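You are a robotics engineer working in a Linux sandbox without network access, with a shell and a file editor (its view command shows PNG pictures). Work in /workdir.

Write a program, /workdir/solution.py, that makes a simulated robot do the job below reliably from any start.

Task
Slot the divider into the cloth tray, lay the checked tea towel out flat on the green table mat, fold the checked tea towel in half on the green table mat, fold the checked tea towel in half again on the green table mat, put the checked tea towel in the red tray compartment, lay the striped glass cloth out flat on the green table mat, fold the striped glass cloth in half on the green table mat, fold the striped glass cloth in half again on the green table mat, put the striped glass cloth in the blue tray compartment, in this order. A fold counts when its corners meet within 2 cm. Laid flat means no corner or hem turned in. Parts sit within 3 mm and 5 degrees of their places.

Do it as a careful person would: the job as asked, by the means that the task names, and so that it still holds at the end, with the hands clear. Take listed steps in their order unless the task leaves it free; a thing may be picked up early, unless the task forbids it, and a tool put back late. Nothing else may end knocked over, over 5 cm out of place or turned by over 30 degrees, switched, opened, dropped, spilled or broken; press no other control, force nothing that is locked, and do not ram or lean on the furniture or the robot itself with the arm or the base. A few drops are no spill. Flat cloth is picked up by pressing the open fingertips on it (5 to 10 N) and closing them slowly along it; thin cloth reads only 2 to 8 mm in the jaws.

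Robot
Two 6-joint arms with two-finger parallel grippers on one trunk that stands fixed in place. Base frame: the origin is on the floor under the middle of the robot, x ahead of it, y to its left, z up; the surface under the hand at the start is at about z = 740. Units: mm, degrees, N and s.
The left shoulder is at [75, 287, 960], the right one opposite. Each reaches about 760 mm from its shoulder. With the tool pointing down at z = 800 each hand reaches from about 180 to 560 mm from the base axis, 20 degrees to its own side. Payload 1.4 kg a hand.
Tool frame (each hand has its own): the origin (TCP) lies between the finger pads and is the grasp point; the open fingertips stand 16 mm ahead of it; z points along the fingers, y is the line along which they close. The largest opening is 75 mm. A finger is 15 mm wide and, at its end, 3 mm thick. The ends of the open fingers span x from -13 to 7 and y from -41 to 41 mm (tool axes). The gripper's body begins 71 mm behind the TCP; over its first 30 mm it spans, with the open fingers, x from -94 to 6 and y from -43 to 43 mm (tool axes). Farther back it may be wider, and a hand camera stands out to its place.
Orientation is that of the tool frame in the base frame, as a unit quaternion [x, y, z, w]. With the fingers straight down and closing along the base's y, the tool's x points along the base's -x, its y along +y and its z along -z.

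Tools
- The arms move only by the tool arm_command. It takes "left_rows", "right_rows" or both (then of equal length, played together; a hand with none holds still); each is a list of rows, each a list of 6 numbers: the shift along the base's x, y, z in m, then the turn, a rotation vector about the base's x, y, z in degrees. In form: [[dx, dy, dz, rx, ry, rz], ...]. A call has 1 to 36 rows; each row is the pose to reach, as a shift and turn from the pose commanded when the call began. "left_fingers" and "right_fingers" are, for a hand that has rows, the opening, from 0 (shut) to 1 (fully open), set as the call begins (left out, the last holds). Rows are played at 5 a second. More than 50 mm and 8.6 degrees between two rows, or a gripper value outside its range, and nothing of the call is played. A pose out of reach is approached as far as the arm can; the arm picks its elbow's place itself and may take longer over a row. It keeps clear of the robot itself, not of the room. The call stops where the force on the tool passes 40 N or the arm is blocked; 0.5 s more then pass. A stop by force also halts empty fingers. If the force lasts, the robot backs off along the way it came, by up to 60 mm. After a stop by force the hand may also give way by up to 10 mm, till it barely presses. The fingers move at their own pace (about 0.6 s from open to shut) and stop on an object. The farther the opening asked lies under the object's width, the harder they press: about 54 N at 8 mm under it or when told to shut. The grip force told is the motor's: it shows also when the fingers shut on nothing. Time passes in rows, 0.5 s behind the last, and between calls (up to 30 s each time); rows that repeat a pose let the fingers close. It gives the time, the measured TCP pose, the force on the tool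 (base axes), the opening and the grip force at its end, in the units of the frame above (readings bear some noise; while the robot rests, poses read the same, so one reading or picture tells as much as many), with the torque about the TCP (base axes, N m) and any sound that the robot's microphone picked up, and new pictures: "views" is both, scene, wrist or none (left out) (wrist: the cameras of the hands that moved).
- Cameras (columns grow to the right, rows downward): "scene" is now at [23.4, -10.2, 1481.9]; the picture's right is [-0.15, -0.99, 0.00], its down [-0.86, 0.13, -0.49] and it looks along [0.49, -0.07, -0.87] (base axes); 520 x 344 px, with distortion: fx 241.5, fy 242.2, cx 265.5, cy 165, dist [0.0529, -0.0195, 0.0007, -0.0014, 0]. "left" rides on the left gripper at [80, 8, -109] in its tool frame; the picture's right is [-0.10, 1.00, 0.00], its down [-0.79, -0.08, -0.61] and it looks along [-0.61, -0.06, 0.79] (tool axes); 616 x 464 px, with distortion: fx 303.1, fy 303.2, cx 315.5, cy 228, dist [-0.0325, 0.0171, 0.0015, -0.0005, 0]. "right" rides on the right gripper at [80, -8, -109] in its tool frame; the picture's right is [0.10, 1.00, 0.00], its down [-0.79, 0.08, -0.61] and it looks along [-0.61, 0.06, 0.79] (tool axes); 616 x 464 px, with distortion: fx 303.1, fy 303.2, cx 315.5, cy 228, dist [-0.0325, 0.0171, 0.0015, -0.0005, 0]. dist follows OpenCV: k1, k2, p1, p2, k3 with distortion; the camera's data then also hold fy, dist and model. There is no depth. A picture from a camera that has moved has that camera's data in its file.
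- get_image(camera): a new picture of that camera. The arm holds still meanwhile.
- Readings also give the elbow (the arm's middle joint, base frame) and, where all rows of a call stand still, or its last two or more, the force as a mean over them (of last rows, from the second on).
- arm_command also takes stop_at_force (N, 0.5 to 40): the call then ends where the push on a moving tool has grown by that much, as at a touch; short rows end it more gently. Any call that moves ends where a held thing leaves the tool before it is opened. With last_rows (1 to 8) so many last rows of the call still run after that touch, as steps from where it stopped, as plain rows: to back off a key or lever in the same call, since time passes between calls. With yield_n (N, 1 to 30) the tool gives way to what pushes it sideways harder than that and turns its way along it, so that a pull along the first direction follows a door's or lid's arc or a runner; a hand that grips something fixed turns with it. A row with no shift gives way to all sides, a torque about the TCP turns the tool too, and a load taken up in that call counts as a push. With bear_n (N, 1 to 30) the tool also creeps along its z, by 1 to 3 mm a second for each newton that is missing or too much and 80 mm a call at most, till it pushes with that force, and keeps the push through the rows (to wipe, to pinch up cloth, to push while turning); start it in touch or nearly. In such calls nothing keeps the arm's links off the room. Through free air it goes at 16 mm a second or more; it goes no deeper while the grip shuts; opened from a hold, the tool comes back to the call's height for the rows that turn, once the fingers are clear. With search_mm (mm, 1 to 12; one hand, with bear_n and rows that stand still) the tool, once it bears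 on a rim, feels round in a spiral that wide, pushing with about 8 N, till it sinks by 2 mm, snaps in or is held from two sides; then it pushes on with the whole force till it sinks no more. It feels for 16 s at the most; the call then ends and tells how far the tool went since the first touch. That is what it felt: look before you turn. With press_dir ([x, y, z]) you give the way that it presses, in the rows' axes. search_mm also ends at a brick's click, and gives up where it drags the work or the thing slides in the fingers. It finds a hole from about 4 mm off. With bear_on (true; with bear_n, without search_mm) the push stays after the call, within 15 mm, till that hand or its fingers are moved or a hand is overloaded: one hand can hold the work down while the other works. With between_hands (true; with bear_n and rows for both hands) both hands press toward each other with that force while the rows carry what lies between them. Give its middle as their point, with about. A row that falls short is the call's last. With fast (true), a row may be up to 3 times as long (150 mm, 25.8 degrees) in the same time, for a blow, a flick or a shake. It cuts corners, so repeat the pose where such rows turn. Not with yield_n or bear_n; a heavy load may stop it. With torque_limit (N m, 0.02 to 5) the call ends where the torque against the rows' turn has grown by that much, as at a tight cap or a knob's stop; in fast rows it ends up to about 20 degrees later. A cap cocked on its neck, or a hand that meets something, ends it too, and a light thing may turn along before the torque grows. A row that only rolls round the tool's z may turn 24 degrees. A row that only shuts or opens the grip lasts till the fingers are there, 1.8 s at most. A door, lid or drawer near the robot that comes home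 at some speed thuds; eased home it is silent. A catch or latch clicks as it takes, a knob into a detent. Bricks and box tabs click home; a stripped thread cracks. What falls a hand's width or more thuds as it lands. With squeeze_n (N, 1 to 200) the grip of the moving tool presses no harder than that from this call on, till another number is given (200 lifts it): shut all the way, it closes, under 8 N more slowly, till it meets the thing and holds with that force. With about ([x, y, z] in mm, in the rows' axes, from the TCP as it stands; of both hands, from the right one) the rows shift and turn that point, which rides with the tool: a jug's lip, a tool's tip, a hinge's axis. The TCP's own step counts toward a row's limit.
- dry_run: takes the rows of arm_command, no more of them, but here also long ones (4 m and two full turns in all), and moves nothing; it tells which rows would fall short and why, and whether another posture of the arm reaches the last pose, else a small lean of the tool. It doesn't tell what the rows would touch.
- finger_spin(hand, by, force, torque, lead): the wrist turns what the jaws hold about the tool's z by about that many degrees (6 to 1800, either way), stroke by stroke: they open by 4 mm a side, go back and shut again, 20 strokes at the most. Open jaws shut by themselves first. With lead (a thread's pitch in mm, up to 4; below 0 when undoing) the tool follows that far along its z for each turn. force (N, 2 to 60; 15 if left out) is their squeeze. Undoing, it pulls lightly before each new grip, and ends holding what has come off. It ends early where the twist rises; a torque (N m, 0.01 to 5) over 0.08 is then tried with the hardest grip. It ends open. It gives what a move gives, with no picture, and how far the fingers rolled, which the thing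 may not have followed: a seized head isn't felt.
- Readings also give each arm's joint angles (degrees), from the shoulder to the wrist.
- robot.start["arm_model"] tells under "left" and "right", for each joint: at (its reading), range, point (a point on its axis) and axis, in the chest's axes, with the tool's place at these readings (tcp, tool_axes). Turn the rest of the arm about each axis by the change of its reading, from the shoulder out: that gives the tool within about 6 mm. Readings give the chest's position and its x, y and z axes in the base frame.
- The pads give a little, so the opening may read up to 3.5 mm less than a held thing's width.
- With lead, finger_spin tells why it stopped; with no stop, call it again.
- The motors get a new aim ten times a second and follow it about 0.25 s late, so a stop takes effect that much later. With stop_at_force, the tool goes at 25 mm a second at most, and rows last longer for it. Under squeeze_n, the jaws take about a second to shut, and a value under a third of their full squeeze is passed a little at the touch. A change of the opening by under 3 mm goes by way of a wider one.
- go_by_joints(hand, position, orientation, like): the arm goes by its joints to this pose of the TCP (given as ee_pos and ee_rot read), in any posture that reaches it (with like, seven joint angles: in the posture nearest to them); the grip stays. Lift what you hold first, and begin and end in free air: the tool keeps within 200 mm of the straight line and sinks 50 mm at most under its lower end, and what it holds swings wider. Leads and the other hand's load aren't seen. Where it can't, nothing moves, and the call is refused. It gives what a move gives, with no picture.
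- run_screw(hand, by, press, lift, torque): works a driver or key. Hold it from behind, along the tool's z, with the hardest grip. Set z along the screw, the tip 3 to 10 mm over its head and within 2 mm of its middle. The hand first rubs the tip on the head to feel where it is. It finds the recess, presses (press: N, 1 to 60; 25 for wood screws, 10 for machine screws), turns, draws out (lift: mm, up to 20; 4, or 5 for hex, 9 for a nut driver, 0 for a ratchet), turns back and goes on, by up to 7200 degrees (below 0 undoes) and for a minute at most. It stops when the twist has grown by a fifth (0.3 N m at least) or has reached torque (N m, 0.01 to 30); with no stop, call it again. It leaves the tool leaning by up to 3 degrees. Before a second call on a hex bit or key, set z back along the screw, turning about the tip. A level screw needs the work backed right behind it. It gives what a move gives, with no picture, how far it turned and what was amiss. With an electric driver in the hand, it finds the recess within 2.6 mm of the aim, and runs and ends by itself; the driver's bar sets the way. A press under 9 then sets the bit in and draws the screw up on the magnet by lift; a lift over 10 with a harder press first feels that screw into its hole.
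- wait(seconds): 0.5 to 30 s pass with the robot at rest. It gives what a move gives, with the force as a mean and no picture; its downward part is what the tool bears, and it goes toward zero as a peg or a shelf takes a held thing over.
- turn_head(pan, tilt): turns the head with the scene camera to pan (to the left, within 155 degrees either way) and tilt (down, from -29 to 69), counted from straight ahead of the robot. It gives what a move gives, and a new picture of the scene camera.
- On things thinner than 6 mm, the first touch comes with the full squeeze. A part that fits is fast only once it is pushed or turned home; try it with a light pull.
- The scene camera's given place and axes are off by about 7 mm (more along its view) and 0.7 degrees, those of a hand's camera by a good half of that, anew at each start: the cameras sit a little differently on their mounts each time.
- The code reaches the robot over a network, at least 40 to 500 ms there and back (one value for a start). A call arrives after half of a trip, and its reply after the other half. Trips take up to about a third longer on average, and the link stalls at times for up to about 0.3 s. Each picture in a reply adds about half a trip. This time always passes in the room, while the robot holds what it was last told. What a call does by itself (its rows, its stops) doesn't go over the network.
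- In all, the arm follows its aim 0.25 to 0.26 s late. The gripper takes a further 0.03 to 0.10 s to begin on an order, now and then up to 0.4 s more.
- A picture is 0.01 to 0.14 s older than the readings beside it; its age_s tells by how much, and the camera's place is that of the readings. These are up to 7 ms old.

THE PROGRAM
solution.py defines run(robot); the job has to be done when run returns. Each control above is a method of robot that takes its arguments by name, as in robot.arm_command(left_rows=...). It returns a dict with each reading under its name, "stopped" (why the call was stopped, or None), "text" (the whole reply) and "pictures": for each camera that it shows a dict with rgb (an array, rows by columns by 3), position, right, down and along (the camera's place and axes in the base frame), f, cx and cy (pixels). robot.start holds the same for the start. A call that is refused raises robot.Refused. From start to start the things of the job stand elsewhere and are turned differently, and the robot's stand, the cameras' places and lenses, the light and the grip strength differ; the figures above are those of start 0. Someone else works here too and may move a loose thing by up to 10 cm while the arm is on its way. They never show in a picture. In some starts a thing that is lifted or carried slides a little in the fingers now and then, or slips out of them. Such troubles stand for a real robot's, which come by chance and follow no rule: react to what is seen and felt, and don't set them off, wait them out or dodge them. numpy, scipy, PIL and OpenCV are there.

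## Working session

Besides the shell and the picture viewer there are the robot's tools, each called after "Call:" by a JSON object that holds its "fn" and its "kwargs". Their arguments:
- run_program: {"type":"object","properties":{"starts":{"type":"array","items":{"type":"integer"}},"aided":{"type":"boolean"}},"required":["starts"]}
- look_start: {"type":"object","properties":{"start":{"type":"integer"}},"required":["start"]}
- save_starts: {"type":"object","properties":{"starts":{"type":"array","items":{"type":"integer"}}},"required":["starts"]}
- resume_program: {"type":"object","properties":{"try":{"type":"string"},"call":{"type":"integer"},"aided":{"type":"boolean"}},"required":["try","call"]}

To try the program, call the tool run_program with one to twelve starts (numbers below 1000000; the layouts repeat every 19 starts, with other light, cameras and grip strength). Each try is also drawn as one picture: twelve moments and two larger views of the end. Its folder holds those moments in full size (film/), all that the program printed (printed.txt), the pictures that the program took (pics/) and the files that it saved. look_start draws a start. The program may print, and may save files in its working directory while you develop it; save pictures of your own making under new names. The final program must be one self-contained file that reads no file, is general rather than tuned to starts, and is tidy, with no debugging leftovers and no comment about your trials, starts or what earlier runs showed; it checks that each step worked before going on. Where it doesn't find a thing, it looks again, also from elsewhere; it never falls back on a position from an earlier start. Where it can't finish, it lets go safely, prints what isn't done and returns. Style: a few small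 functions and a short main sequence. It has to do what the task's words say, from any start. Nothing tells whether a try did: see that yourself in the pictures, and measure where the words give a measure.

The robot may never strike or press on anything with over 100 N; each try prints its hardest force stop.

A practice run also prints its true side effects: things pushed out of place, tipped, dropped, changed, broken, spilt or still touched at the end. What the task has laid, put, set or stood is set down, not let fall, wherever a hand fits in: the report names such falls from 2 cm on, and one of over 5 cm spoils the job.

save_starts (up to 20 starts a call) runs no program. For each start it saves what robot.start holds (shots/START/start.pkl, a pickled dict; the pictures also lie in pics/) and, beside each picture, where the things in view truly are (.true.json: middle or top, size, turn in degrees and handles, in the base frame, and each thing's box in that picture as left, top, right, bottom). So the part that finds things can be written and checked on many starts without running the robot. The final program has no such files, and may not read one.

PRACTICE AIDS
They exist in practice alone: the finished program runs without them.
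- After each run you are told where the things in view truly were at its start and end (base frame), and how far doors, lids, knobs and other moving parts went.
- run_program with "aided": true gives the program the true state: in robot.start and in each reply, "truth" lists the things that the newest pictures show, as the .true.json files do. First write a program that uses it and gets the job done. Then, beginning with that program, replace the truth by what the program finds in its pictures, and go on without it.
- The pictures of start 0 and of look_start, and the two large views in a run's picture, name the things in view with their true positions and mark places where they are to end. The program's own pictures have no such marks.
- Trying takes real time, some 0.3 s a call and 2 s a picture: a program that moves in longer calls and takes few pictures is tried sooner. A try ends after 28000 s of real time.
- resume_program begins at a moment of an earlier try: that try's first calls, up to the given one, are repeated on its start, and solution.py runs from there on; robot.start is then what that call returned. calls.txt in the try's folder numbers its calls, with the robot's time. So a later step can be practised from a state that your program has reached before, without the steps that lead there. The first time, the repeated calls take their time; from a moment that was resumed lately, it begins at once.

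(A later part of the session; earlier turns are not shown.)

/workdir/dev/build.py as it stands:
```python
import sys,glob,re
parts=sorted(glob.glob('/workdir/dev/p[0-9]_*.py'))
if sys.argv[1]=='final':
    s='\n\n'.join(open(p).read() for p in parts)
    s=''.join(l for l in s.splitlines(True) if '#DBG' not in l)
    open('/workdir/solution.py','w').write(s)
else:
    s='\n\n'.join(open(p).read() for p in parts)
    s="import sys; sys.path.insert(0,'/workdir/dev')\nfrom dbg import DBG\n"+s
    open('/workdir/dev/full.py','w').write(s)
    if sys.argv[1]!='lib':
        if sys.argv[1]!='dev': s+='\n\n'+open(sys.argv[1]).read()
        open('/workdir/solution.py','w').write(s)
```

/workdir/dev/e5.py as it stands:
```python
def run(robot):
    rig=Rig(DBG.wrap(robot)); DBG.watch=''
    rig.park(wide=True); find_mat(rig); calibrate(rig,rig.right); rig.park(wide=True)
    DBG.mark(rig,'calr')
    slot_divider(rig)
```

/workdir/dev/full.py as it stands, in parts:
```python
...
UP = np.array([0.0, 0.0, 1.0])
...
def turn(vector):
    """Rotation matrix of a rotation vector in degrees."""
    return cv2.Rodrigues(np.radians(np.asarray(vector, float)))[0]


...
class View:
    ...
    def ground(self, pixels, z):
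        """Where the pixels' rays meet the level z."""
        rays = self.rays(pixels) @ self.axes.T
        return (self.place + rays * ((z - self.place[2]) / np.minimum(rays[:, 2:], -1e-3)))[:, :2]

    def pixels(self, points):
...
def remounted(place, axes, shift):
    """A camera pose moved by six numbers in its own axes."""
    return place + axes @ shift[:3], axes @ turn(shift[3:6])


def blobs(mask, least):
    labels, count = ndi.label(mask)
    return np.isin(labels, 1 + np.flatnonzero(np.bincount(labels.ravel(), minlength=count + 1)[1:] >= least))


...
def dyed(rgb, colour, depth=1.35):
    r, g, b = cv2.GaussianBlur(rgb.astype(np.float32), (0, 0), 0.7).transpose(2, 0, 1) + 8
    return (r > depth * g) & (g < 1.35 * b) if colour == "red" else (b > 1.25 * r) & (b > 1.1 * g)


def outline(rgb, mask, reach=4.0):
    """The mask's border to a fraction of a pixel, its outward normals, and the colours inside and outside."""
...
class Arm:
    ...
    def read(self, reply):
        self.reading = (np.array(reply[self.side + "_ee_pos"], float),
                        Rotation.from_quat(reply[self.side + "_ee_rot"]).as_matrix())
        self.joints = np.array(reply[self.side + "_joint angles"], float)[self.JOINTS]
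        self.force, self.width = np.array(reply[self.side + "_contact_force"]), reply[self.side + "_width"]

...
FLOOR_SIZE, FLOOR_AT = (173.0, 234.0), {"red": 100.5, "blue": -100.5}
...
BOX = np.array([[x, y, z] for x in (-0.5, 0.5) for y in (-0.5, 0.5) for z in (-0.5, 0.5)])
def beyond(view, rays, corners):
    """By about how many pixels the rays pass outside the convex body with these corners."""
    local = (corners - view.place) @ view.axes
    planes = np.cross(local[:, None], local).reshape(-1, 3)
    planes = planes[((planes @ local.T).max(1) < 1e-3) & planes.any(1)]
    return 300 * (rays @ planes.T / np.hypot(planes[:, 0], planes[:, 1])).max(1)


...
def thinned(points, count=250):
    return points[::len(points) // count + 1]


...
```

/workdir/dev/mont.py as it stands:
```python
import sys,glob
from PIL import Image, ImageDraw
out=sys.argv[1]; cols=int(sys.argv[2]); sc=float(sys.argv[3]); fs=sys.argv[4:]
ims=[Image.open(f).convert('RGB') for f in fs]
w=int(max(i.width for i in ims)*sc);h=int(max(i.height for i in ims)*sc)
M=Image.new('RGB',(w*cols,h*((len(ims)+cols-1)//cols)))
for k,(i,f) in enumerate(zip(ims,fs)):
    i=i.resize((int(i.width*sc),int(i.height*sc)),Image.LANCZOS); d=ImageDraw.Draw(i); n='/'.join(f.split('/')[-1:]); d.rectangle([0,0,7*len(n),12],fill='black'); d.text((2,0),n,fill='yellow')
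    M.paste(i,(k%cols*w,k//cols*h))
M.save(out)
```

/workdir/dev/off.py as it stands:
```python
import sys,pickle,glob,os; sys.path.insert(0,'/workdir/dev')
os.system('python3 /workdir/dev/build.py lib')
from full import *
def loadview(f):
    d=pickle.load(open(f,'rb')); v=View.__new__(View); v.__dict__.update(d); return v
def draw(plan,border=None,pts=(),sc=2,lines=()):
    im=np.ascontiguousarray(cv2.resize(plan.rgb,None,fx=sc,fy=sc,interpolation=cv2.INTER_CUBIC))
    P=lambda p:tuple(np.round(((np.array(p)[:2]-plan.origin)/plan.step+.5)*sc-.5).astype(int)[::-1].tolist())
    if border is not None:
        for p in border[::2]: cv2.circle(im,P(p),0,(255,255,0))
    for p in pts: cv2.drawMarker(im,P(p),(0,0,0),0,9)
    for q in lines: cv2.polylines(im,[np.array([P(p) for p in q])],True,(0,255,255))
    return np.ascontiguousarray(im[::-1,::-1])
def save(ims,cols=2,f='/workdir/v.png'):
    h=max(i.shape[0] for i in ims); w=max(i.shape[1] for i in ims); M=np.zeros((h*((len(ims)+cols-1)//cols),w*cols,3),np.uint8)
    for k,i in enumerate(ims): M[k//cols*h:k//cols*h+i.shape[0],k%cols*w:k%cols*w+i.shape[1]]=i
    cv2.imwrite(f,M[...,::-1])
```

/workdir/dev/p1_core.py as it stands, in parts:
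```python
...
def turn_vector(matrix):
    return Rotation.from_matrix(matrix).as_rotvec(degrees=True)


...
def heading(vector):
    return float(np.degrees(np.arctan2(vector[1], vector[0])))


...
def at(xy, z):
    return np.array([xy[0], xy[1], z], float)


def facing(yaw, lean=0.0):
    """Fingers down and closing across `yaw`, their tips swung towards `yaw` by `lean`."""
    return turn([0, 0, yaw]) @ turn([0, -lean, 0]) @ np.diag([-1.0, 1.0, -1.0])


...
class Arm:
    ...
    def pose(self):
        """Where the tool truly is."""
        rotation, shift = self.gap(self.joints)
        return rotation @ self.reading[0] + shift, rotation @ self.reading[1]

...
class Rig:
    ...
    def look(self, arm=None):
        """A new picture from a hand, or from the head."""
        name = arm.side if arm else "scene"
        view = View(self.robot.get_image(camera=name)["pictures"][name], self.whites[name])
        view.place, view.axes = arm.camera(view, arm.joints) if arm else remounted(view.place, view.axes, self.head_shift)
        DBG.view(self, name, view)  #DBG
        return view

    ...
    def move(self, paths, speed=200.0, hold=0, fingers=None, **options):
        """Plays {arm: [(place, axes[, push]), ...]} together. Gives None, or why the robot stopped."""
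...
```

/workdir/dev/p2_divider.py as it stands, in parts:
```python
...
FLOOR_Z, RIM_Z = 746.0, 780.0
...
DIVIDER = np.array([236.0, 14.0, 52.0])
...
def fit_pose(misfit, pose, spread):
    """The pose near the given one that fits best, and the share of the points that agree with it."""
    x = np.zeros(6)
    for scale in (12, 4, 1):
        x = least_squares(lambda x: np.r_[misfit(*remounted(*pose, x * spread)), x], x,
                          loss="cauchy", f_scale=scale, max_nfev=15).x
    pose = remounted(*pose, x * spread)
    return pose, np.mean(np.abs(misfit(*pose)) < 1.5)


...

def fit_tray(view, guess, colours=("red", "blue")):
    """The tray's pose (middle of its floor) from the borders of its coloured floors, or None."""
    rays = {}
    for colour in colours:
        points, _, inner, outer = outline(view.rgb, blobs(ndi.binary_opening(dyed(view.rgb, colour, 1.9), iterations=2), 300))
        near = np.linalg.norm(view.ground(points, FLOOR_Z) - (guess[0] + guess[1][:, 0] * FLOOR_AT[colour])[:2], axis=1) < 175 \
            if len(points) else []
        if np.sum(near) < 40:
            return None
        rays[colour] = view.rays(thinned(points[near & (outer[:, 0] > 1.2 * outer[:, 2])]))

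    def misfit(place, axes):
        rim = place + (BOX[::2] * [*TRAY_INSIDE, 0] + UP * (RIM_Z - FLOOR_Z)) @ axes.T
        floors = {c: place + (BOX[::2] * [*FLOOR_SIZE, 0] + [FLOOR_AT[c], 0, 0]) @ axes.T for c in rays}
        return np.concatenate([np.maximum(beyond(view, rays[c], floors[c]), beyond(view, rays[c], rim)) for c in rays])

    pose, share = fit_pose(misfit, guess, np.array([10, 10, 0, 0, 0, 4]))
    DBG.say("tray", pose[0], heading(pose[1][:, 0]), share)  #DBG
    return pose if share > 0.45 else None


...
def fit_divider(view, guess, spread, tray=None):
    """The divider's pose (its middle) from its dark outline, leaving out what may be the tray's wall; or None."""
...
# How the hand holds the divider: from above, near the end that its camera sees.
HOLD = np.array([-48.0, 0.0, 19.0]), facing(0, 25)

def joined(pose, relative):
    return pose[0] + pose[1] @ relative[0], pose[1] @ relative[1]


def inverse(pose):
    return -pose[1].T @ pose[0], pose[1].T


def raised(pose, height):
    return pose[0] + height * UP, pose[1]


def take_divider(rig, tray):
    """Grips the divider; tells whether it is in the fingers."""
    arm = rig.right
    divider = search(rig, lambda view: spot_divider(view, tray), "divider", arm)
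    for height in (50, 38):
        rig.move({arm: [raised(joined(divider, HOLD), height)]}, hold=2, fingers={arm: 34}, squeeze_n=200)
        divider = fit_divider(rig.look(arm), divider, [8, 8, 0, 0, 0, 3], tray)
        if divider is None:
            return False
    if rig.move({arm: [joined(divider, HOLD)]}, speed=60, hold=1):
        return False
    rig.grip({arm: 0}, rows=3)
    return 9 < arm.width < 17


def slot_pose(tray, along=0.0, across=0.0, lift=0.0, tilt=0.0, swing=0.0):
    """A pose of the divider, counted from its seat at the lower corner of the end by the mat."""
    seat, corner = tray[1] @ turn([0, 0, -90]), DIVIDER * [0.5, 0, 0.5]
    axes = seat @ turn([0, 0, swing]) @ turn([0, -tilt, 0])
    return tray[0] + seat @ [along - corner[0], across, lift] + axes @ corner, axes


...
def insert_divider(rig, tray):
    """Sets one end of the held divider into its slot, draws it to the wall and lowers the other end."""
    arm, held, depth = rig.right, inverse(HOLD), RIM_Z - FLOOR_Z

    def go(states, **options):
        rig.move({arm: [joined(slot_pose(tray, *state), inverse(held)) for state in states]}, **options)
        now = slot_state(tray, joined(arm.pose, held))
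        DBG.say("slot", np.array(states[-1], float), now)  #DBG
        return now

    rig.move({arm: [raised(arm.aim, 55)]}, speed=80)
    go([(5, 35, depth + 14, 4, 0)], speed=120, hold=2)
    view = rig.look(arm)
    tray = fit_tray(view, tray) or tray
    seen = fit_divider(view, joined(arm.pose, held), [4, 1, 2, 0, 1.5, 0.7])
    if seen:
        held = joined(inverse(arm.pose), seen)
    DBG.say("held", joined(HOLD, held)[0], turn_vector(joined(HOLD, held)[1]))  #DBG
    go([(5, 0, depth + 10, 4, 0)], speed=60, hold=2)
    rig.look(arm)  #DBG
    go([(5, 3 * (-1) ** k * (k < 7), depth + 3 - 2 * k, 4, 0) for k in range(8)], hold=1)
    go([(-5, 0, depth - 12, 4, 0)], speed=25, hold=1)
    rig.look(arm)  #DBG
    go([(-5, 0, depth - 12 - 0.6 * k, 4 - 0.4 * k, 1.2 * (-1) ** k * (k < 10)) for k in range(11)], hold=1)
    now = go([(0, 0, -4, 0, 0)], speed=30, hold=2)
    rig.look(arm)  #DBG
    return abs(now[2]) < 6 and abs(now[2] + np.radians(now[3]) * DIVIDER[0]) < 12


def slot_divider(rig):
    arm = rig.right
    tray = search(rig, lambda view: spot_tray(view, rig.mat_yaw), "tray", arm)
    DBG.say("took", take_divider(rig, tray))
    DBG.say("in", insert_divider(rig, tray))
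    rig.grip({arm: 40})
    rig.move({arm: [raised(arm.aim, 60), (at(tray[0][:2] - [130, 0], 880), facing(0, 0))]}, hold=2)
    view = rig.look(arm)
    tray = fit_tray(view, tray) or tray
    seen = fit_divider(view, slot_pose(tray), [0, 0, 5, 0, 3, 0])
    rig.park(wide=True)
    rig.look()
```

View /workdir/v.png

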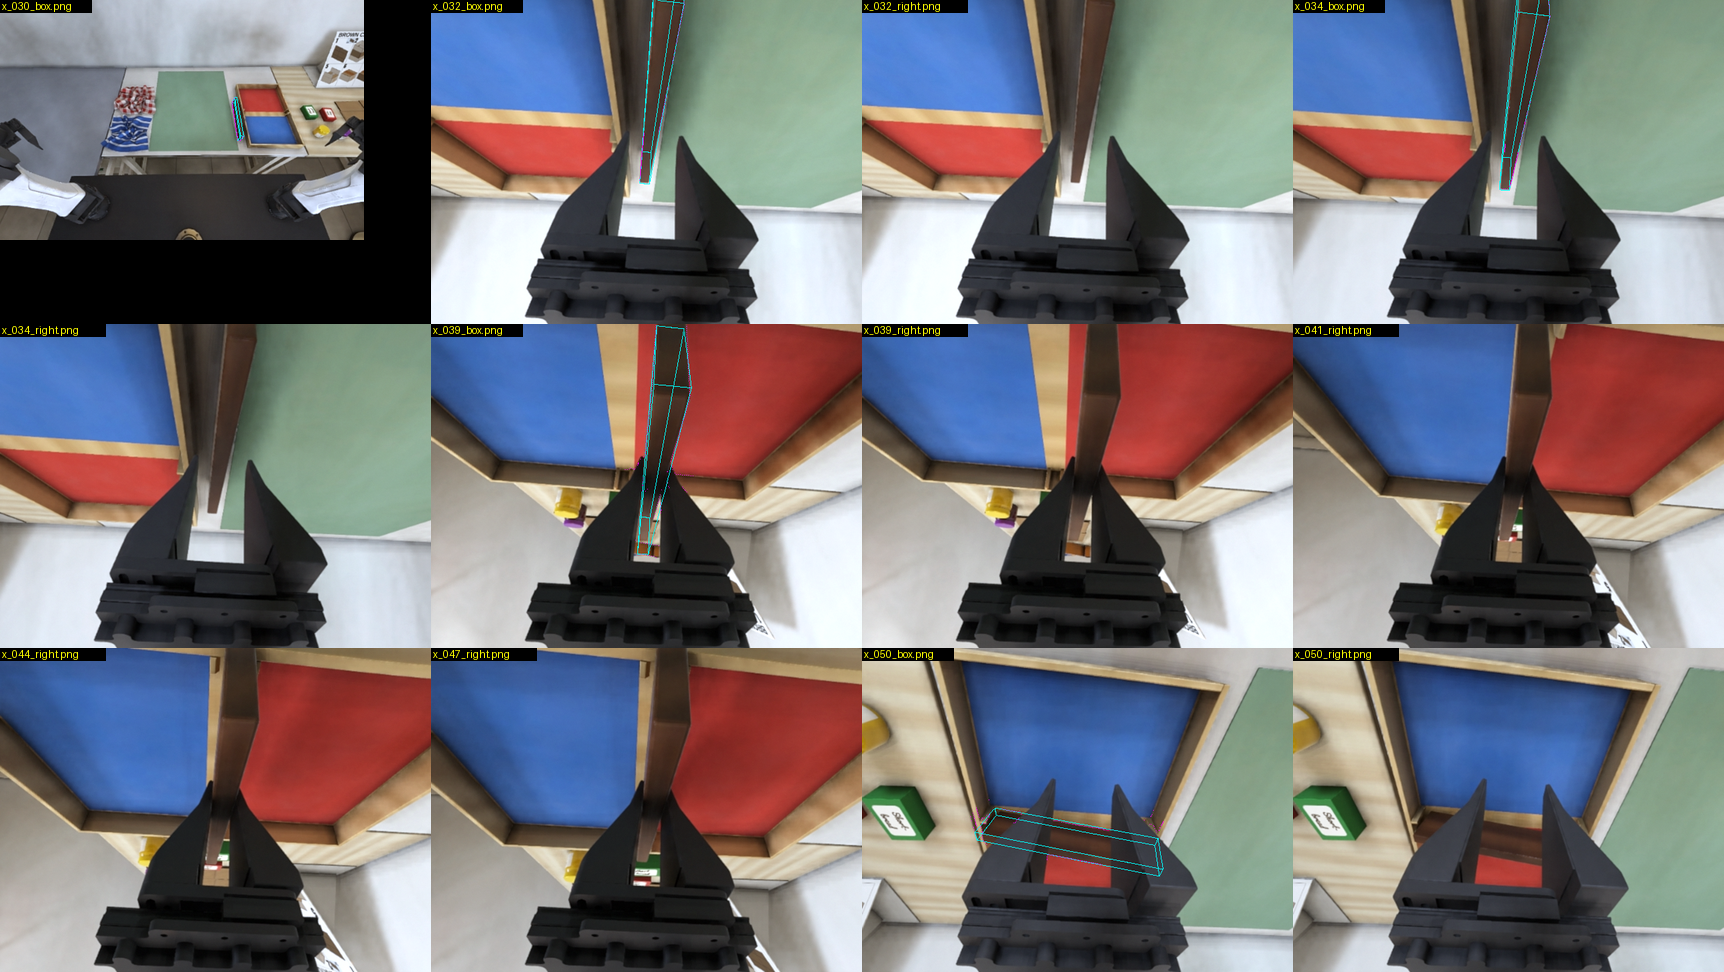

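```bash
cd /workdir; cat > /tmp/t.py <<'EOF'
exec(open('/workdir/dev/off.py').read())
import full
ims=[]
T={1:(507,-425,-.3),4:(502,-423,1.3),8:(578,-417,.2),12:(507,-425,.3)}
data=[]
for s,t in T.items():
    for n in ('032_right','039_right','050_right'):
        v=loadview(f'runs/015_start{s}/v_{n}.pkl'); g=(np.array([t[0],t[1],746.]),turn([0,0,t[2]]))
        rays={}
        for c in ('red','blue'):
            p,_,i,o=outline(v.rgb,blobs(ndi.binary_opening(dyed(v.rgb,c,1.9),iterations=2),300))
            k=(o[:,0]>1.2*o[:,2])&(o[:,1]>60)&(np.linalg.norm(v.ground(p,746)-(g[0]+g[1][:,0]*FLOOR_AT[c])[:2],axis=1)<175); rays[c]=v.rays(thinned(p[k],150))
        data.append((s,n,v,g,rays))
def geo(place,axes,d):
    rim=place+(BOX[::2]*[d[0],d[1],0]+UP*d[2])@axes.T
    return rim,{c:place+(BOX[::2]*[d[4]-d[3],d[5],0]+[sg*(d[3]+d[4])/2,0,0])@axes.T for c,sg in(('red',1),('blue',-1))}
def mis(v,rays,pose,d):
    rim,fl=geo(*pose,d); return np.concatenate([np.maximum(beyond(v,rays[c],fl[c]),beyond(v,rays[c],rim)) for c in rays])
d=np.array([378,238,34,14,187,234.]); sp=np.array([10,10,4,1,1,3.])
X=np.zeros((len(data),6))
for it in range(4):
    for k,(s,n,v,g,rays) in enumerate(data):
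        for sc in((8,3,1) if it==0 else (1,)): X[k]=least_squares(lambda x:np.r_[mis(v,rays,remounted(*g,x*sp),d),x],X[k],loss='cauchy',f_scale=sc,max_nfev=15).x
    d=least_squares(lambda e:np.concatenate([mis(v,rays,remounted(*g,X[k]*sp),e) for k,(s,n,v,g,rays) in enumerate(data)]+[[100*(e[5]-234)]]),d,loss='cauchy',max_nfev=10).x; print(d)
for k,(s,n,v,g,rays) in enumerate(data):
    P=remounted(*g,X[k]*sp); print(s,n,X[k]*sp,np.mean(abs(mis(v,rays,P,d))<1.5).round(2))
    if s in(1,8):
        im=np.ascontiguousarray(v.rgb.copy()); rim,fl=geo(*P,d)
        for q in (rim,*fl.values()):
            for i,j in((0,1),(1,3),(3,2),(2,0)):
                pts=np.linspace(q[i],q[j],40); pts=pts[((pts-v.place)@v.axes)[:,2]>30]
                cv2.polylines(im,[v.pixels(pts).round().astype(np.int32)],False,(0,255,255))
        for c in rays:
            for u,w in v.pixels(v.place+100*rays[c]@v.axes.T).round().astype(int): cv2.circle(im,(u,w),1,(255,255,0))
        ims.append(im)
save(ims,3)
EOF
python3 /tmp/t.py
```

```text
Traceback (most recent call last):
  File "/tmp/t.py", line 12, in <module>
    k=(o[:,0]>1.2*o[:,2])&(o[:,1]>60)&(np.linalg.norm(v.ground(p,746)-(g[0]+g[1][:,0]*FLOOR_AT[c])[:2],axis=1)<175); rays[c]=v.rays(thinned(p[k],150))
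                                                      ~~~~~~~~^^^^^^^
  File "/workdir/dev/full.py", line 96, in ground
    rays = self.rays(pixels) @ self.axes.T
           ~~~~~~~~~^^^^^^^^
  File "/workdir/dev/full.py", line 91, in rays
    flat = cv2.undistortPoints(np.asarray(pixels, float).reshape(-1, 1, 2), self.lens, self.dist).reshape(-1, 2)
           ~~~~~~~~~~~~~~~~~~~^^^^^^^^^^^^^^^^^^^^^^^^^^^^^^^^^^^^^^^^^^^^^^^^^^^^^^^^^^^^^^^^^^^
cv2.error: OpenCV(4.12.0) /io/opencv/modules/calib3d/src/undistort.dispatch.cpp:347: error: (-215:Assertion failed) CV_IS_MAT(_src) && CV_IS_MAT(_dst) && (_src->rows == 1 || _src->cols == 1) && (_dst->rows == 1 || _dst->cols == 1) && _src->cols + _src->rows - 1 == _dst->rows + _dst->cols - 1 && (CV_MAT_TYPE(_src->type) == CV_32FC2 || CV_MAT_TYPE(_src->type) == CV_64FC2) && (CV_MAT_TYPE(_dst->type) == CV_32FC2 || CV_MAT_TYPE(_dst->type) == CV_64FC2) in function 'cvUndistortPointsInternal'
```

View /workdir/v.png

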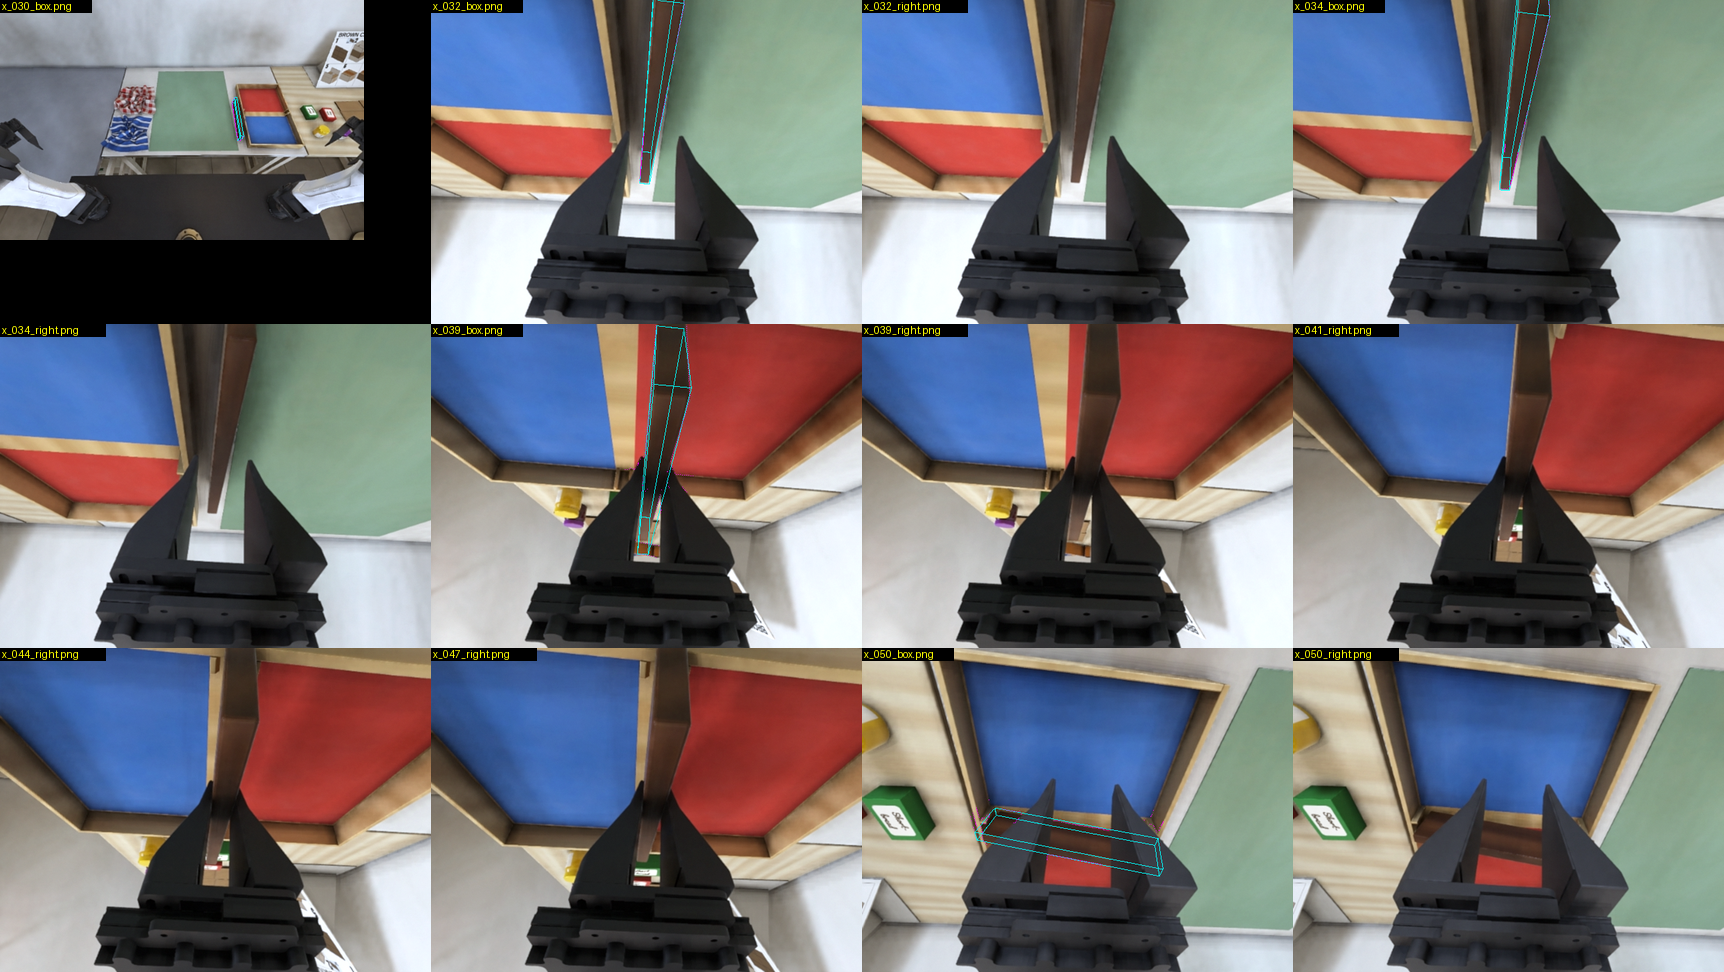

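```bash
cd /workdir; python3 - <<'EOF'
c=open('dev/p1_core.py').read()
c=c.replace('''        flat = cv2.undistortPoints(np.asarray(pixels, float).reshape(-1, 1, 2), self.lens, self.dist).reshape(-1, 2)
''','''        pixels = np.asarray(pixels, float).reshape(-1, 1, 2)
        flat = (cv2.undistortPoints(pixels, self.lens, self.dist) if len(pixels) else pixels).reshape(-1, 2)
''')
open('dev/p1_core.py','w').write(c)
EOF
rm v.png; python3 /tmp/t.py
```

```text
[378.  238.   34.   14.  186.9 234. ]
[378.  238.   34.   14.  186.9 234. ]
[378.  238.   34.   14.  186.9 234. ]
[378.  238.   34.   14.1 186.8 234. ]
1 032_right [ 0.5 -3.9 -0.3 -0.3 -0.2 -0.2] 0.96
1 039_right [-1.5 -7.4  1.5 -0.8  0.4 -0.2] 0.81
1 050_right [-32.6 -31.6  33.   -0.3  20.1  -0.2] 0.98
4 032_right [ 1.7 -3.7 -3.1  0.2 -0.1 -0.2] 0.93
4 039_right [ 7.4  1.2 40.  -0.4 14.1 -0.6] 0.76
4 050_right [-1.9 -4.5 -3.3 -0.1  0.1 -0.4] 1.0
8 032_right [-0.3 -1.3  1.1 -0.2  0.3  0.4] 1.0
8 039_right [-7.8  6.5 -5.8 -0.4  2.3  0.1] 0.69
8 050_right [-0.8 -3.7 -1.3 -0.3  0.2  0.4] 1.0
12 032_right [-3.9 -1.8  2.  -0.4  0.3  0.1] 0.96
12 039_right [-3.8 -4.2  1.2 -0.7  0.6 -0. ] 0.88
12 050_right [-3.7 -2.   0.2 -0.2 -0.   0.2] 1.0
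```

View /workdir/v.png

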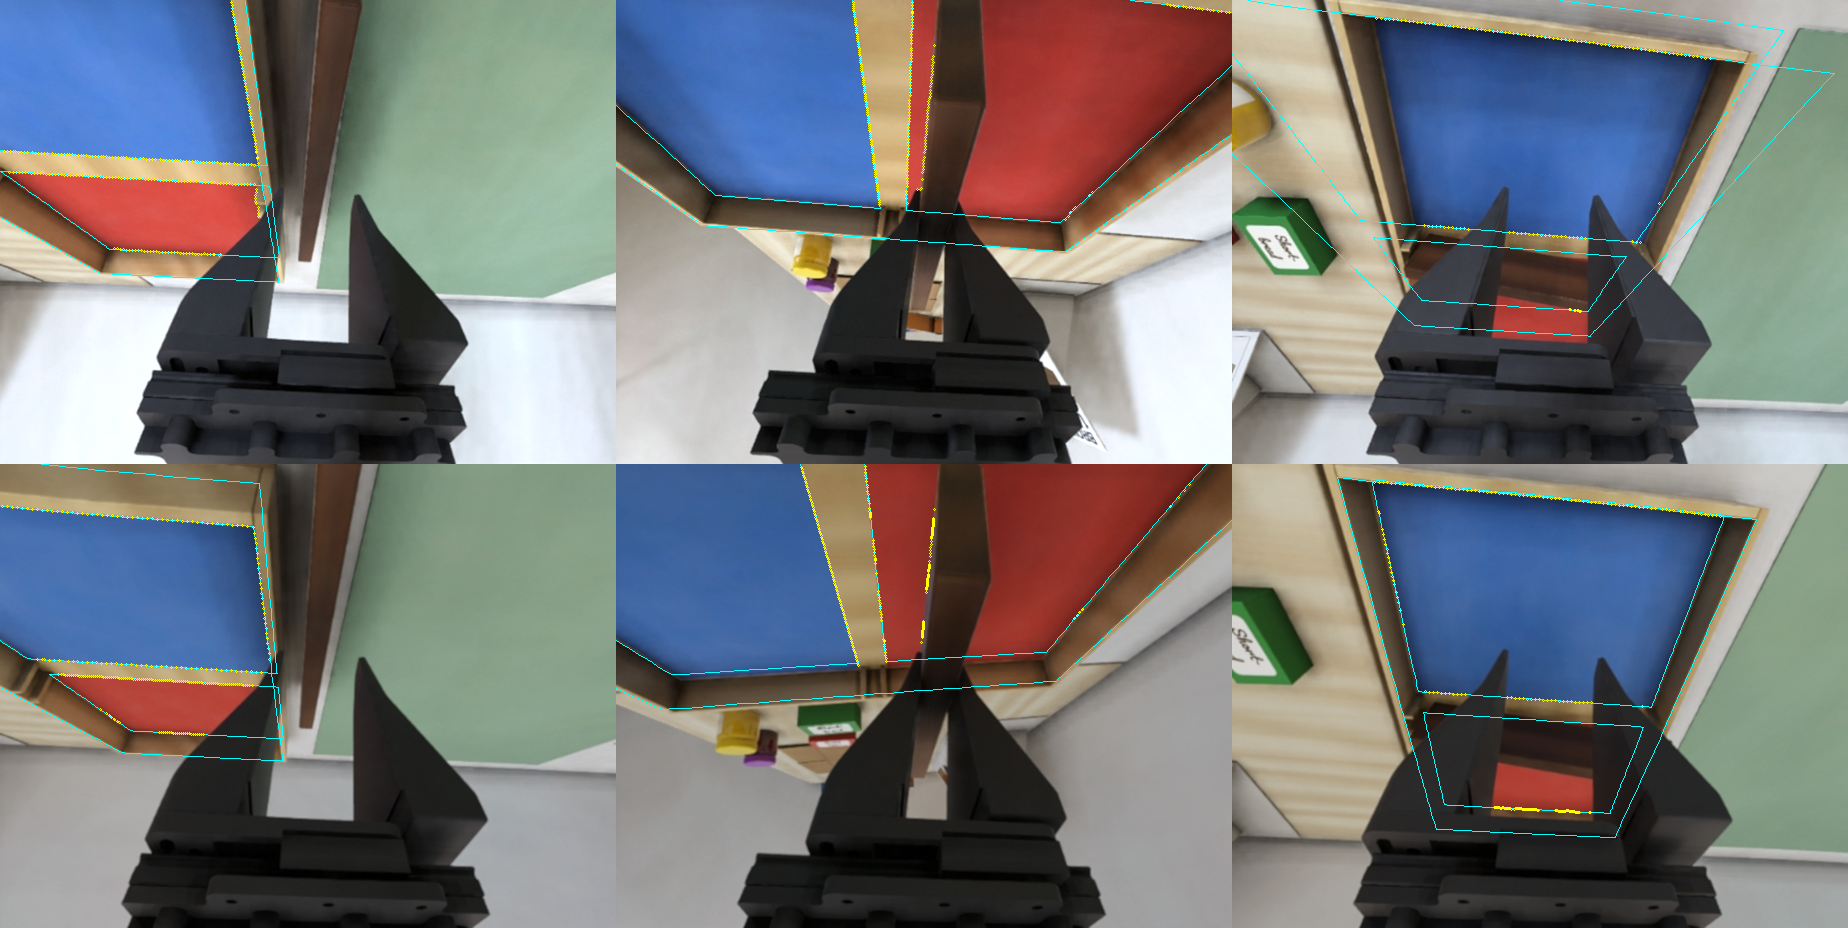

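```bash
cd /workdir; python3 - <<'EOF'
s=open('dev/p2_divider.py').read()
s=s.replace('''    x = np.zeros(6)
    for scale in (12, 4, 1):
        x = least_squares(lambda x: np.r_[misfit(*remounted(*pose, x * spread)), x], x,
                          loss="cauchy", f_scale=scale, max_nfev=15).x
''','''    def errors(x, scale):
        misses = misfit(*remounted(*pose, x * spread))
        return np.r_[np.sign(misses) * scale * np.sqrt(np.log1p((misses / scale) ** 2) * 40 / len(misses)), x]

    x = np.zeros(6)
    for scale in (12, 4, 1.5):
        x = least_squares(errors, x, args=(scale,), max_nfev=15).x
''')
a=s.index('def fit_tray'); b=s.index('    def misfit(place, axes):\n        rim')
s=s[:a]+'''def fit_tray(view, guess, colours=("red", "blue"), divider=None):
    """The tray's pose (middle of its floor) from where its coloured floors meet wood, or None."""
    rays = {}
    for colour in colours:
        points, _, _, outer = outline(view.rgb, blobs(ndi.binary_opening(dyed(view.rgb, colour, 2.1), iterations=2), 300))
        keep = np.linalg.norm(view.ground(points, FLOOR_Z) - (guess[0] + guess[1][:, 0] * FLOOR_AT[colour])[:2], axis=1) < 175
        if divider:
            keep &= beyond(view, view.rays(points), divider[0] + BOX * DIVIDER @ divider[1].T) > 9
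        rays[colour] = view.rays(thinned(points[keep & (outer[:, 1] > 1.15 * outer[:, 2])]))
    if sum(map(len, rays.values())) < 60:
        return None

'''+s[b:]
s=s.replace("np.array([10, 10, 0, 0, 0, 4]))","np.array([10, 10, 1.5, 0.3, 0.3, 3]))")
s=s.replace('''    DBG.say("tray", pose[0], heading(pose[1][:, 0]), share)''','''    DBG.say("tray", pose[0], turn_vector(pose[1]), share)''')
s=s.replace("HOLD = np.array([-48.0, 0.0, 19.0]), facing(0, 25)","HOLD = np.array([-62.0, 0.0, 19.0]), facing(0, 20)")
s=s.replace('''    for height in (50, 38):
        rig.move({arm: [raised(joined(divider, HOLD), height)]}, hold=2, fingers={arm: 34}, squeeze_n=200)
''','''    for back, height in ((35, 60), (18, 36)):
        rig.move({arm: [joined(divider, (HOLD[0] + [-back, 0, height], HOLD[1]))]}, hold=2, fingers={arm: 34}, squeeze_n=200)
''').replace("rig.move({arm: [joined(divider, HOLD)]}, speed=60","rig.move({arm: [raised(joined(divider, HOLD), 28), joined(divider, HOLD)]}, speed=60")
a=s.index('    rig.move({arm: [raised(arm.aim, 55)]}'); b=s.index('def slot_divider')
s=s[:a]+'''    rig.move({arm: [raised(arm.aim, 58)]}, speed=80)
    go([(14, 32, depth + 14, 6, 0)], speed=120, hold=2)
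    view = rig.look(arm)
    seen = fit_divider(view, joined(arm.pose, held), [5, 1, 1, 0, 0, 0.5])
    if seen:
        held = joined(inverse(arm.pose), seen)
    tray = fit_tray(view, tray, divider=joined(arm.pose, held)) or tray
    DBG.say("held", joined(HOLD, held)[0], turn_vector(joined(HOLD, held)[1]))  #DBG
    go([(8, 0, depth + 12, 6, 0)] + [(8, 3.5 * (-1) ** k * (k < 8), depth + 6 - 2.5 * k, 6, 0) for k in range(9)], speed=60, hold=1)
    rig.look(arm)  #DBG
    go([(6 - 2 * k, 2.5 * (-1) ** k * (k < 7), depth - 14, 6, 0) for k in range(8)], hold=1)
    rig.look(arm)  #DBG
    go([(-7, 0, depth - 14 - 0.4 * k, 6 - 0.5 * k, 1.2 * (-1) ** k * (k < 12)) for k in range(13)], hold=1)
    now = go([(0, 0, -6, 0, 0)], speed=30, hold=2)
    rig.look(arm)  #DBG
    return abs(now[2]) < 6 and abs(now[2] + np.radians(now[3]) * DIVIDER[0]) < 12


'''+s[b:]
s=s.replace("(at(tray[0][:2] - [130, 0], 880), facing(0, 0))","(at(tray[0][:2] - [40, 0], 880), facing(0, 12))").replace('''    tray = fit_tray(view, tray) or tray
    seen = fit_divider(view, slot_pose''','''    tray = fit_tray(view, tray, divider=slot_pose(tray)) or tray
    seen = fit_divider(view, slot_pose''')
open('dev/p2_divider.py','w').write(s)
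EOF
python3 dev/build.py dev/e5.py
```

```text
(no output)
```

Call:
{"fn": "run_program", "kwargs": {"starts": [1,4,8,12]}}

```text
start 1: the program ran to its end; ended at 89 s after 51 calls; force stops 0; side effects: none; picture: runs/016_start1/film.png
truly, at the start (base frame, mm): cloth tray middle [502.0, -422.0, 760.0], turned -91.0 degrees; tray divider middle [465.0, -266.0, 766.0], turned -3.0 degrees; checked tea towel middle [607.0, 301.0, 754.0]; green table mat top [575.0, -30.0, 741.0], turned -90.0 degrees; red tray compartment top [600.0, -423.0, 746.0], turned -91.0 degrees; striped glass cloth middle [398.0, 305.0, 750.0]; blue tray compartment top [404.0, -420.0, 746.0], turned -91.0 degrees
truly, at the end (base frame, mm): cloth tray middle [502.0, -422.0, 760.0], turned -91.0 degrees; tray divider middle [502.0, -422.0, 772.0], turned -91.0 degrees; checked tea towel middle [607.0, 301.0, 754.0]; green table mat top [575.0, -30.0, 741.0], turned -90.0 degrees; red tray compartment top [600.0, -423.0, 746.0], turned -91.0 degrees; striped glass cloth middle [398.0, 305.0, 750.0]; blue tray compartment top [404.0, -420.0, 746.0], turned -91.0 degrees; lemon curd jar middle [385.0, -660.0, 766.0], turned -90.0 degrees; plum jam jar middle [375.0, -755.0, 766.0], turned -90.0 degrees; shortbread box middle [505.0, -660.0, 756.0], turned 3.0 degrees; fudge box middle [490.0, -750.0, 755.0], turned -4.0 degrees

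start 4: the program ran to its end; ended at 76 s after 51 calls; force stops 0; side effects: none; picture: runs/016_start4/film.png
truly, at the start (base frame, mm): cloth tray middle [499.0, -427.0, 760.0], turned -89.0 degrees; tray divider middle [570.0, -261.0, 766.0], turned -1.0 degrees; checked tea towel middle [607.0, 301.0, 754.0]; green table mat top [575.0, -30.0, 741.0], turned -90.0 degrees; red tray compartment top [597.0, -425.0, 746.0], turned -89.0 degrees; striped glass cloth middle [397.0, 305.0, 750.0]; blue tray compartment top [401.0, -428.0, 746.0], turned -89.0 degrees; lemon curd jar middle [385.0, -660.0, 766.0], turned -90.0 degrees; plum jam jar middle [375.0, -755.0, 766.0], turned -90.0 degrees; shortbread box middle [505.0, -660.0, 756.0], turned 3.0 degrees; fudge box middle [490.0, -750.0, 755.0], turned -4.0 degrees
truly, at the end (base frame, mm): cloth tray middle [499.0, -426.0, 760.0], turned -89.0 degrees; tray divider middle [499.0, -426.0, 772.0], turned -89.0 degrees; checked tea towel middle [607.0, 301.0, 754.0]; green table mat top [575.0, -30.0, 741.0], turned -90.0 degrees; red tray compartment top [597.0, -425.0, 746.0], turned -89.0 degrees; striped glass cloth middle [397.0, 305.0, 750.0]; blue tray compartment top [401.0, -428.0, 746.0], turned -89.0 degrees; lemon curd jar middle [385.0, -660.0, 766.0], turned -90.0 degrees; plum jam jar middle [375.0, -755.0, 766.0], turned -90.0 degrees; shortbread box middle [505.0, -660.0, 756.0], turned 3.0 degrees; fudge box middle [490.0, -750.0, 755.0], turned -4.0 degrees

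start 8: the program ran to its end; ended at 68 s after 51 calls; force stops 0; side effects: none; picture: runs/016_start8/film.png
truly, at the start (base frame, mm): cloth tray middle [573.0, -420.0, 760.0], turned -90.0 degrees; tray divider middle [467.0, -271.0, 766.0], turned 0.0 degrees; checked tea towel middle [607.0, 301.0, 754.0]; green table mat top [575.0, -30.0, 741.0], turned -90.0 degrees; red tray compartment top [671.0, -420.0, 746.0], turned -90.0 degrees; striped glass cloth middle [398.0, 305.0, 750.0]; blue tray compartment top [475.0, -421.0, 746.0], turned -90.0 degrees; lemon curd jar middle [385.0, -660.0, 766.0], turned -90.0 degrees; plum jam jar middle [375.0, -755.0, 766.0], turned -90.0 degrees; shortbread box middle [505.0, -660.0, 756.0], turned 3.0 degrees; fudge box middle [490.0, -750.0, 755.0], turned -4.0 degrees
truly, at the end (base frame, mm): cloth tray middle [573.0, -420.0, 760.0], turned -90.0 degrees; tray divider middle [573.0, -420.0, 772.0], turned -90.0 degrees; checked tea towel middle [607.0, 301.0, 754.0]; green table mat top [575.0, -30.0, 741.0], turned -90.0 degrees; red tray compartment top [671.0, -420.0, 746.0], turned -90.0 degrees; striped glass cloth middle [398.0, 305.0, 750.0]; blue tray compartment top [475.0, -421.0, 746.0], turned -90.0 degrees; lemon curd jar middle [385.0, -660.0, 766.0], turned -90.0 degrees; plum jam jar middle [375.0, -755.0, 766.0], turned -90.0 degrees; shortbread box middle [505.0, -660.0, 756.0], turned 3.0 degrees; fudge box middle [490.0, -750.0, 755.0], turned -4.0 degrees

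start 12: the program ran to its end; ended at 66 s after 51 calls; force stops 0; side effects: none; picture: runs/016_start12/film.png
truly, at the start (base frame, mm): cloth tray middle [505.0, -430.0, 760.0], turned -90.0 degrees; tray divider middle [456.0, -270.0, 766.0], turned 3.0 degrees; checked tea towel middle [607.0, 301.0, 754.0]; green table mat top [575.0, -30.0, 741.0], turned -90.0 degrees; red tray compartment top [603.0, -430.0, 746.0], turned -90.0 degrees; striped glass cloth middle [397.0, 305.0, 750.0]; blue tray compartment top [407.0, -430.0, 746.0], turned -90.0 degrees; lemon curd jar middle [385.0, -660.0, 766.0], turned -90.0 degrees; plum jam jar middle [375.0, -755.0, 766.0], turned -90.0 degrees; shortbread box middle [505.0, -660.0, 756.0], turned 3.0 degrees; fudge box middle [490.0, -750.0, 755.0], turned -4.0 degrees
truly, at the end (base frame, mm): cloth tray middle [505.0, -430.0, 760.0], turned -90.0 degrees; tray divider middle [505.0, -429.0, 772.0], turned -90.0 degrees; checked tea towel middle [607.0, 301.0, 754.0]; green table mat top [575.0, -30.0, 741.0], turned -90.0 degrees; red tray compartment top [603.0, -430.0, 746.0], turned -90.0 degrees; striped glass cloth middle [397.0, 305.0, 750.0]; blue tray compartment top [407.0, -430.0, 746.0], turned -90.0 degrees; lemon curd jar middle [385.0, -660.0, 766.0], turned -90.0 degrees; plum jam jar middle [375.0, -755.0, 766.0], turned -90.0 degrees; shortbread box middle [505.0, -660.0, 756.0], turned 3.0 degrees; fudge box middle [490.0, -750.0, 755.0], turned -4.0 degrees
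```

```bash
cd /workdir; for r in runs/016_*; do echo $r; sed -n '/MARK/,$p' $r/log.txt | grep -v -E ' \. |bar|MARK' | cut -c1-150; done; python3 dev/mont.py v.png 4 0.7 $(ls runs/016_start1/x_*.png | grep -v scene | tail -8)
```

```text
runs/016_start1
[29 43s] tray [ 506.7 -425.5  745.7] [ 0.   0.2 -0.4] 0.99
[30 43s] divider [ 469.9 -273.4  766. ] -2.15 [0. 0.] 1.0 65
[32 50s] divider [ 468.9 -273.4  766. ] -1.71 [0. 0.] 0.95 239
[34 52s] divider [ 469.3 -275.6  766. ] -2.33 [0. 0.] 0.98 157
[36 57s] took True
[38 62s] slot [14. 32. 48.  6.  0.] [10.9 30.1 45.6  5.3  0.4]
[39 62s] divider [ 537.3 -435.4  825.9] -89.18 [ 5.3 -0.5] 0.4 200
[39 62s] tray [ 505.  -432.8  746.4] [-0.7  0.1 -0.4] 0.98
[39 62s] held [0. 0. 0.] [0. 0. 0.]
[40 67s] slot [ 8.  0. 20.  6.  0.] [ 3.9 -1.1 33.4  5.   0.5]
[42 71s] slot [-8. -0. 20.  6.  0.] [-2.2  1.5 29.3  6.8 -0.4]
[44 76s] slot [-7.   0.  15.2  0.   0. ] [-2.6  2.2 14.   1.2 -0. ]
[45 78s] slot [ 0.  0. -6.  0.  0.] [-0.1  2.3  1.4  0.8 -0.1]
[46 78s] in True
[49 84s] tray [ 509.5 -430.8  744.8] [-0.   0.3 -0.4] 0.99
[49 84s] divider [ 509.6 -430.7  766.3] -90.43 [ 0.  -0.3] 0.66 196
runs/016_start12
[29 32s] tray [ 506.5 -425.6  745.7] [-0.   0.1  0.2] 0.97
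[30 32s] divider [ 455.7 -267.8  766. ] 3.97 [0. 0.] 1.0 77
[32 36s] divider [ 455.9 -268.8  766. ] 4.1 [0. 0.] 0.94 155
[34 37s] divider [ 456.2 -269.7  766. ] 3.76 [0. 0.] 0.84 178
[36 41s] took True
[38 46s] slot [14. 32. 48.  6.  0.] [10.3 28.8 45.3  5.4  0.1]
[39 46s] divider [ 537.  -430.6  826.3] -89.11 [ 5.4 -0.6] 0.54 198
[39 46s] tray [ 503.6 -429.2  746.8] [-0.7  0.4  0.4] 0.97
[39 46s] held [-2.3  1.1 -1.4] [ 0.  -0.   0.5]
[40 49s] slot [ 8.  0. 20.  6.  0.] [ 4.1 -0.8 19.   4.9 -0. ]
[42 52s] slot [-8. -0. 20.  6.  0.] [-0.1 -0.8 16.7  6.5 -0.4]
[44 56s] slot [-7.   0.  15.2  0.   0. ] [-1.4  0.7 15.9  1.1  0.3]
[45 58s] slot [ 0.  0. -6.  0.  0.] [ 0.1  0.7 -0.5  0.   0.2]
[46 58s] in True
[49 63s] tray [ 504.4 -429.6  744.8] [-0.2  0.2  0.4] 1.0
[49 63s] divider [ 504.5 -429.6  769.4] -89.62 [ 0.  -0.2] 0.55 191
runs/016_start4
[29 37s] tray [ 501.8 -425.6  744.9] [0.2 0.3 1.3] 0.99
[30 37s] divider [ 574.7 -261.5  766. ] -1.18 [0. 0.] 1.0 90
[32 42s] divider [ 573.8 -263.3  766. ] -0.53 [0. 0.] 0.96 148
[34 44s] divider [ 573.7 -264.1  766. ] -0.54 [0. 0.] 0.87 182
[36 48s] took True
[38 53s] slot [14. 32. 48.  6.  0.] [10.3 27.8 45.5  5.3  0.3]
[39 53s] divider [ 529.  -433.3  824.4] -88.08 [ 5.1 -1. ] 0.49 244
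[39 53s] tray [ 499.2 -431.5  745. ] [-0.4  0.3  0.8] 1.0
[39 53s] held [ 0.3 -2.  -2.7] [-0.  -0.   0.3]
[40 57s] slot [ 8.  0. 20.  6.  0.] [ 4.7 -0.8 19.8  5.2  0.1]
[42 60s] slot [-8. -0. 20.  6.  0.] [-1.7 -0.5 17.3  6.3 -0.2]
[44 64s] slot [-7.   0.  15.2  0.   0. ] [-2.4 -0.1 15.2  1.1  0.2]
[45 66s] slot [ 0.  0. -6.  0.  0.] [-0.8  0.3  0.5  0.6  0. ]
[46 66s] in True
[49 72s] tray [ 501.2 -430.2  742.6] [0.1 0.5 0.8] 1.0
[49 72s] divider [ 501.5 -430.3  767.2] -89.19 [-0.3 -0.5] 0.61 181
runs/016_start8
[29 33s] tray [ 578.2 -416.8  745.5] [-0.1  0.2  0.2] 0.99
[30 33s] divider [ 470.8 -269.9  766. ] -0.07 [0. 0.] 1.0 73
[32 37s] divider [ 472.3 -271.2  766. ] 0.54 [0. 0.] 0.97 176
[34 38s] divider [ 472.5 -271.4  766. ] 0.43 [0. 0.] 0.96 180
[36 42s] took True
[38 46s] slot [14. 32. 48.  6.  0.] [ 9.9 37.2 46.   6.1 -0.5]
[39 46s] divider [ 611.8 -427.2  827.6] -90.44 [6.1 7.2] 0.62 213
[39 46s] tray [ 577.5 -425.6  744.5] [-0.4  0.8  0.4] 0.99
[39 46s] held [ 3.9  0.2 -2.4] [ 0.   0.  -0.1]
[40 51s] slot [ 8.  0. 20.  6.  0.] [ 5.4 -0.2 17.9  5.4  0.1]
[42 53s] slot [-8. -0. 20.  6.  0.] [-3.4  0.1 16.7  5.9 -0.6]
[44 57s] slot [-7.   0.  15.2  0.   0. ] [-3.7  1.1 12.1  1.2  0.1]
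[45 59s] slot [ 0.  0. -6.  0.  0.] [-1.6  0.9 -0.7  0.3  0. ]
[46 59s] in True
[49 64s] tray [ 578.3 -420.4  743.6] [-0.1  0.2  0.6] 1.0
[49 64s] divider [ 578.3 -420.4  767.7] -89.36 [ 0.1 -0.2] 0.61 226
```

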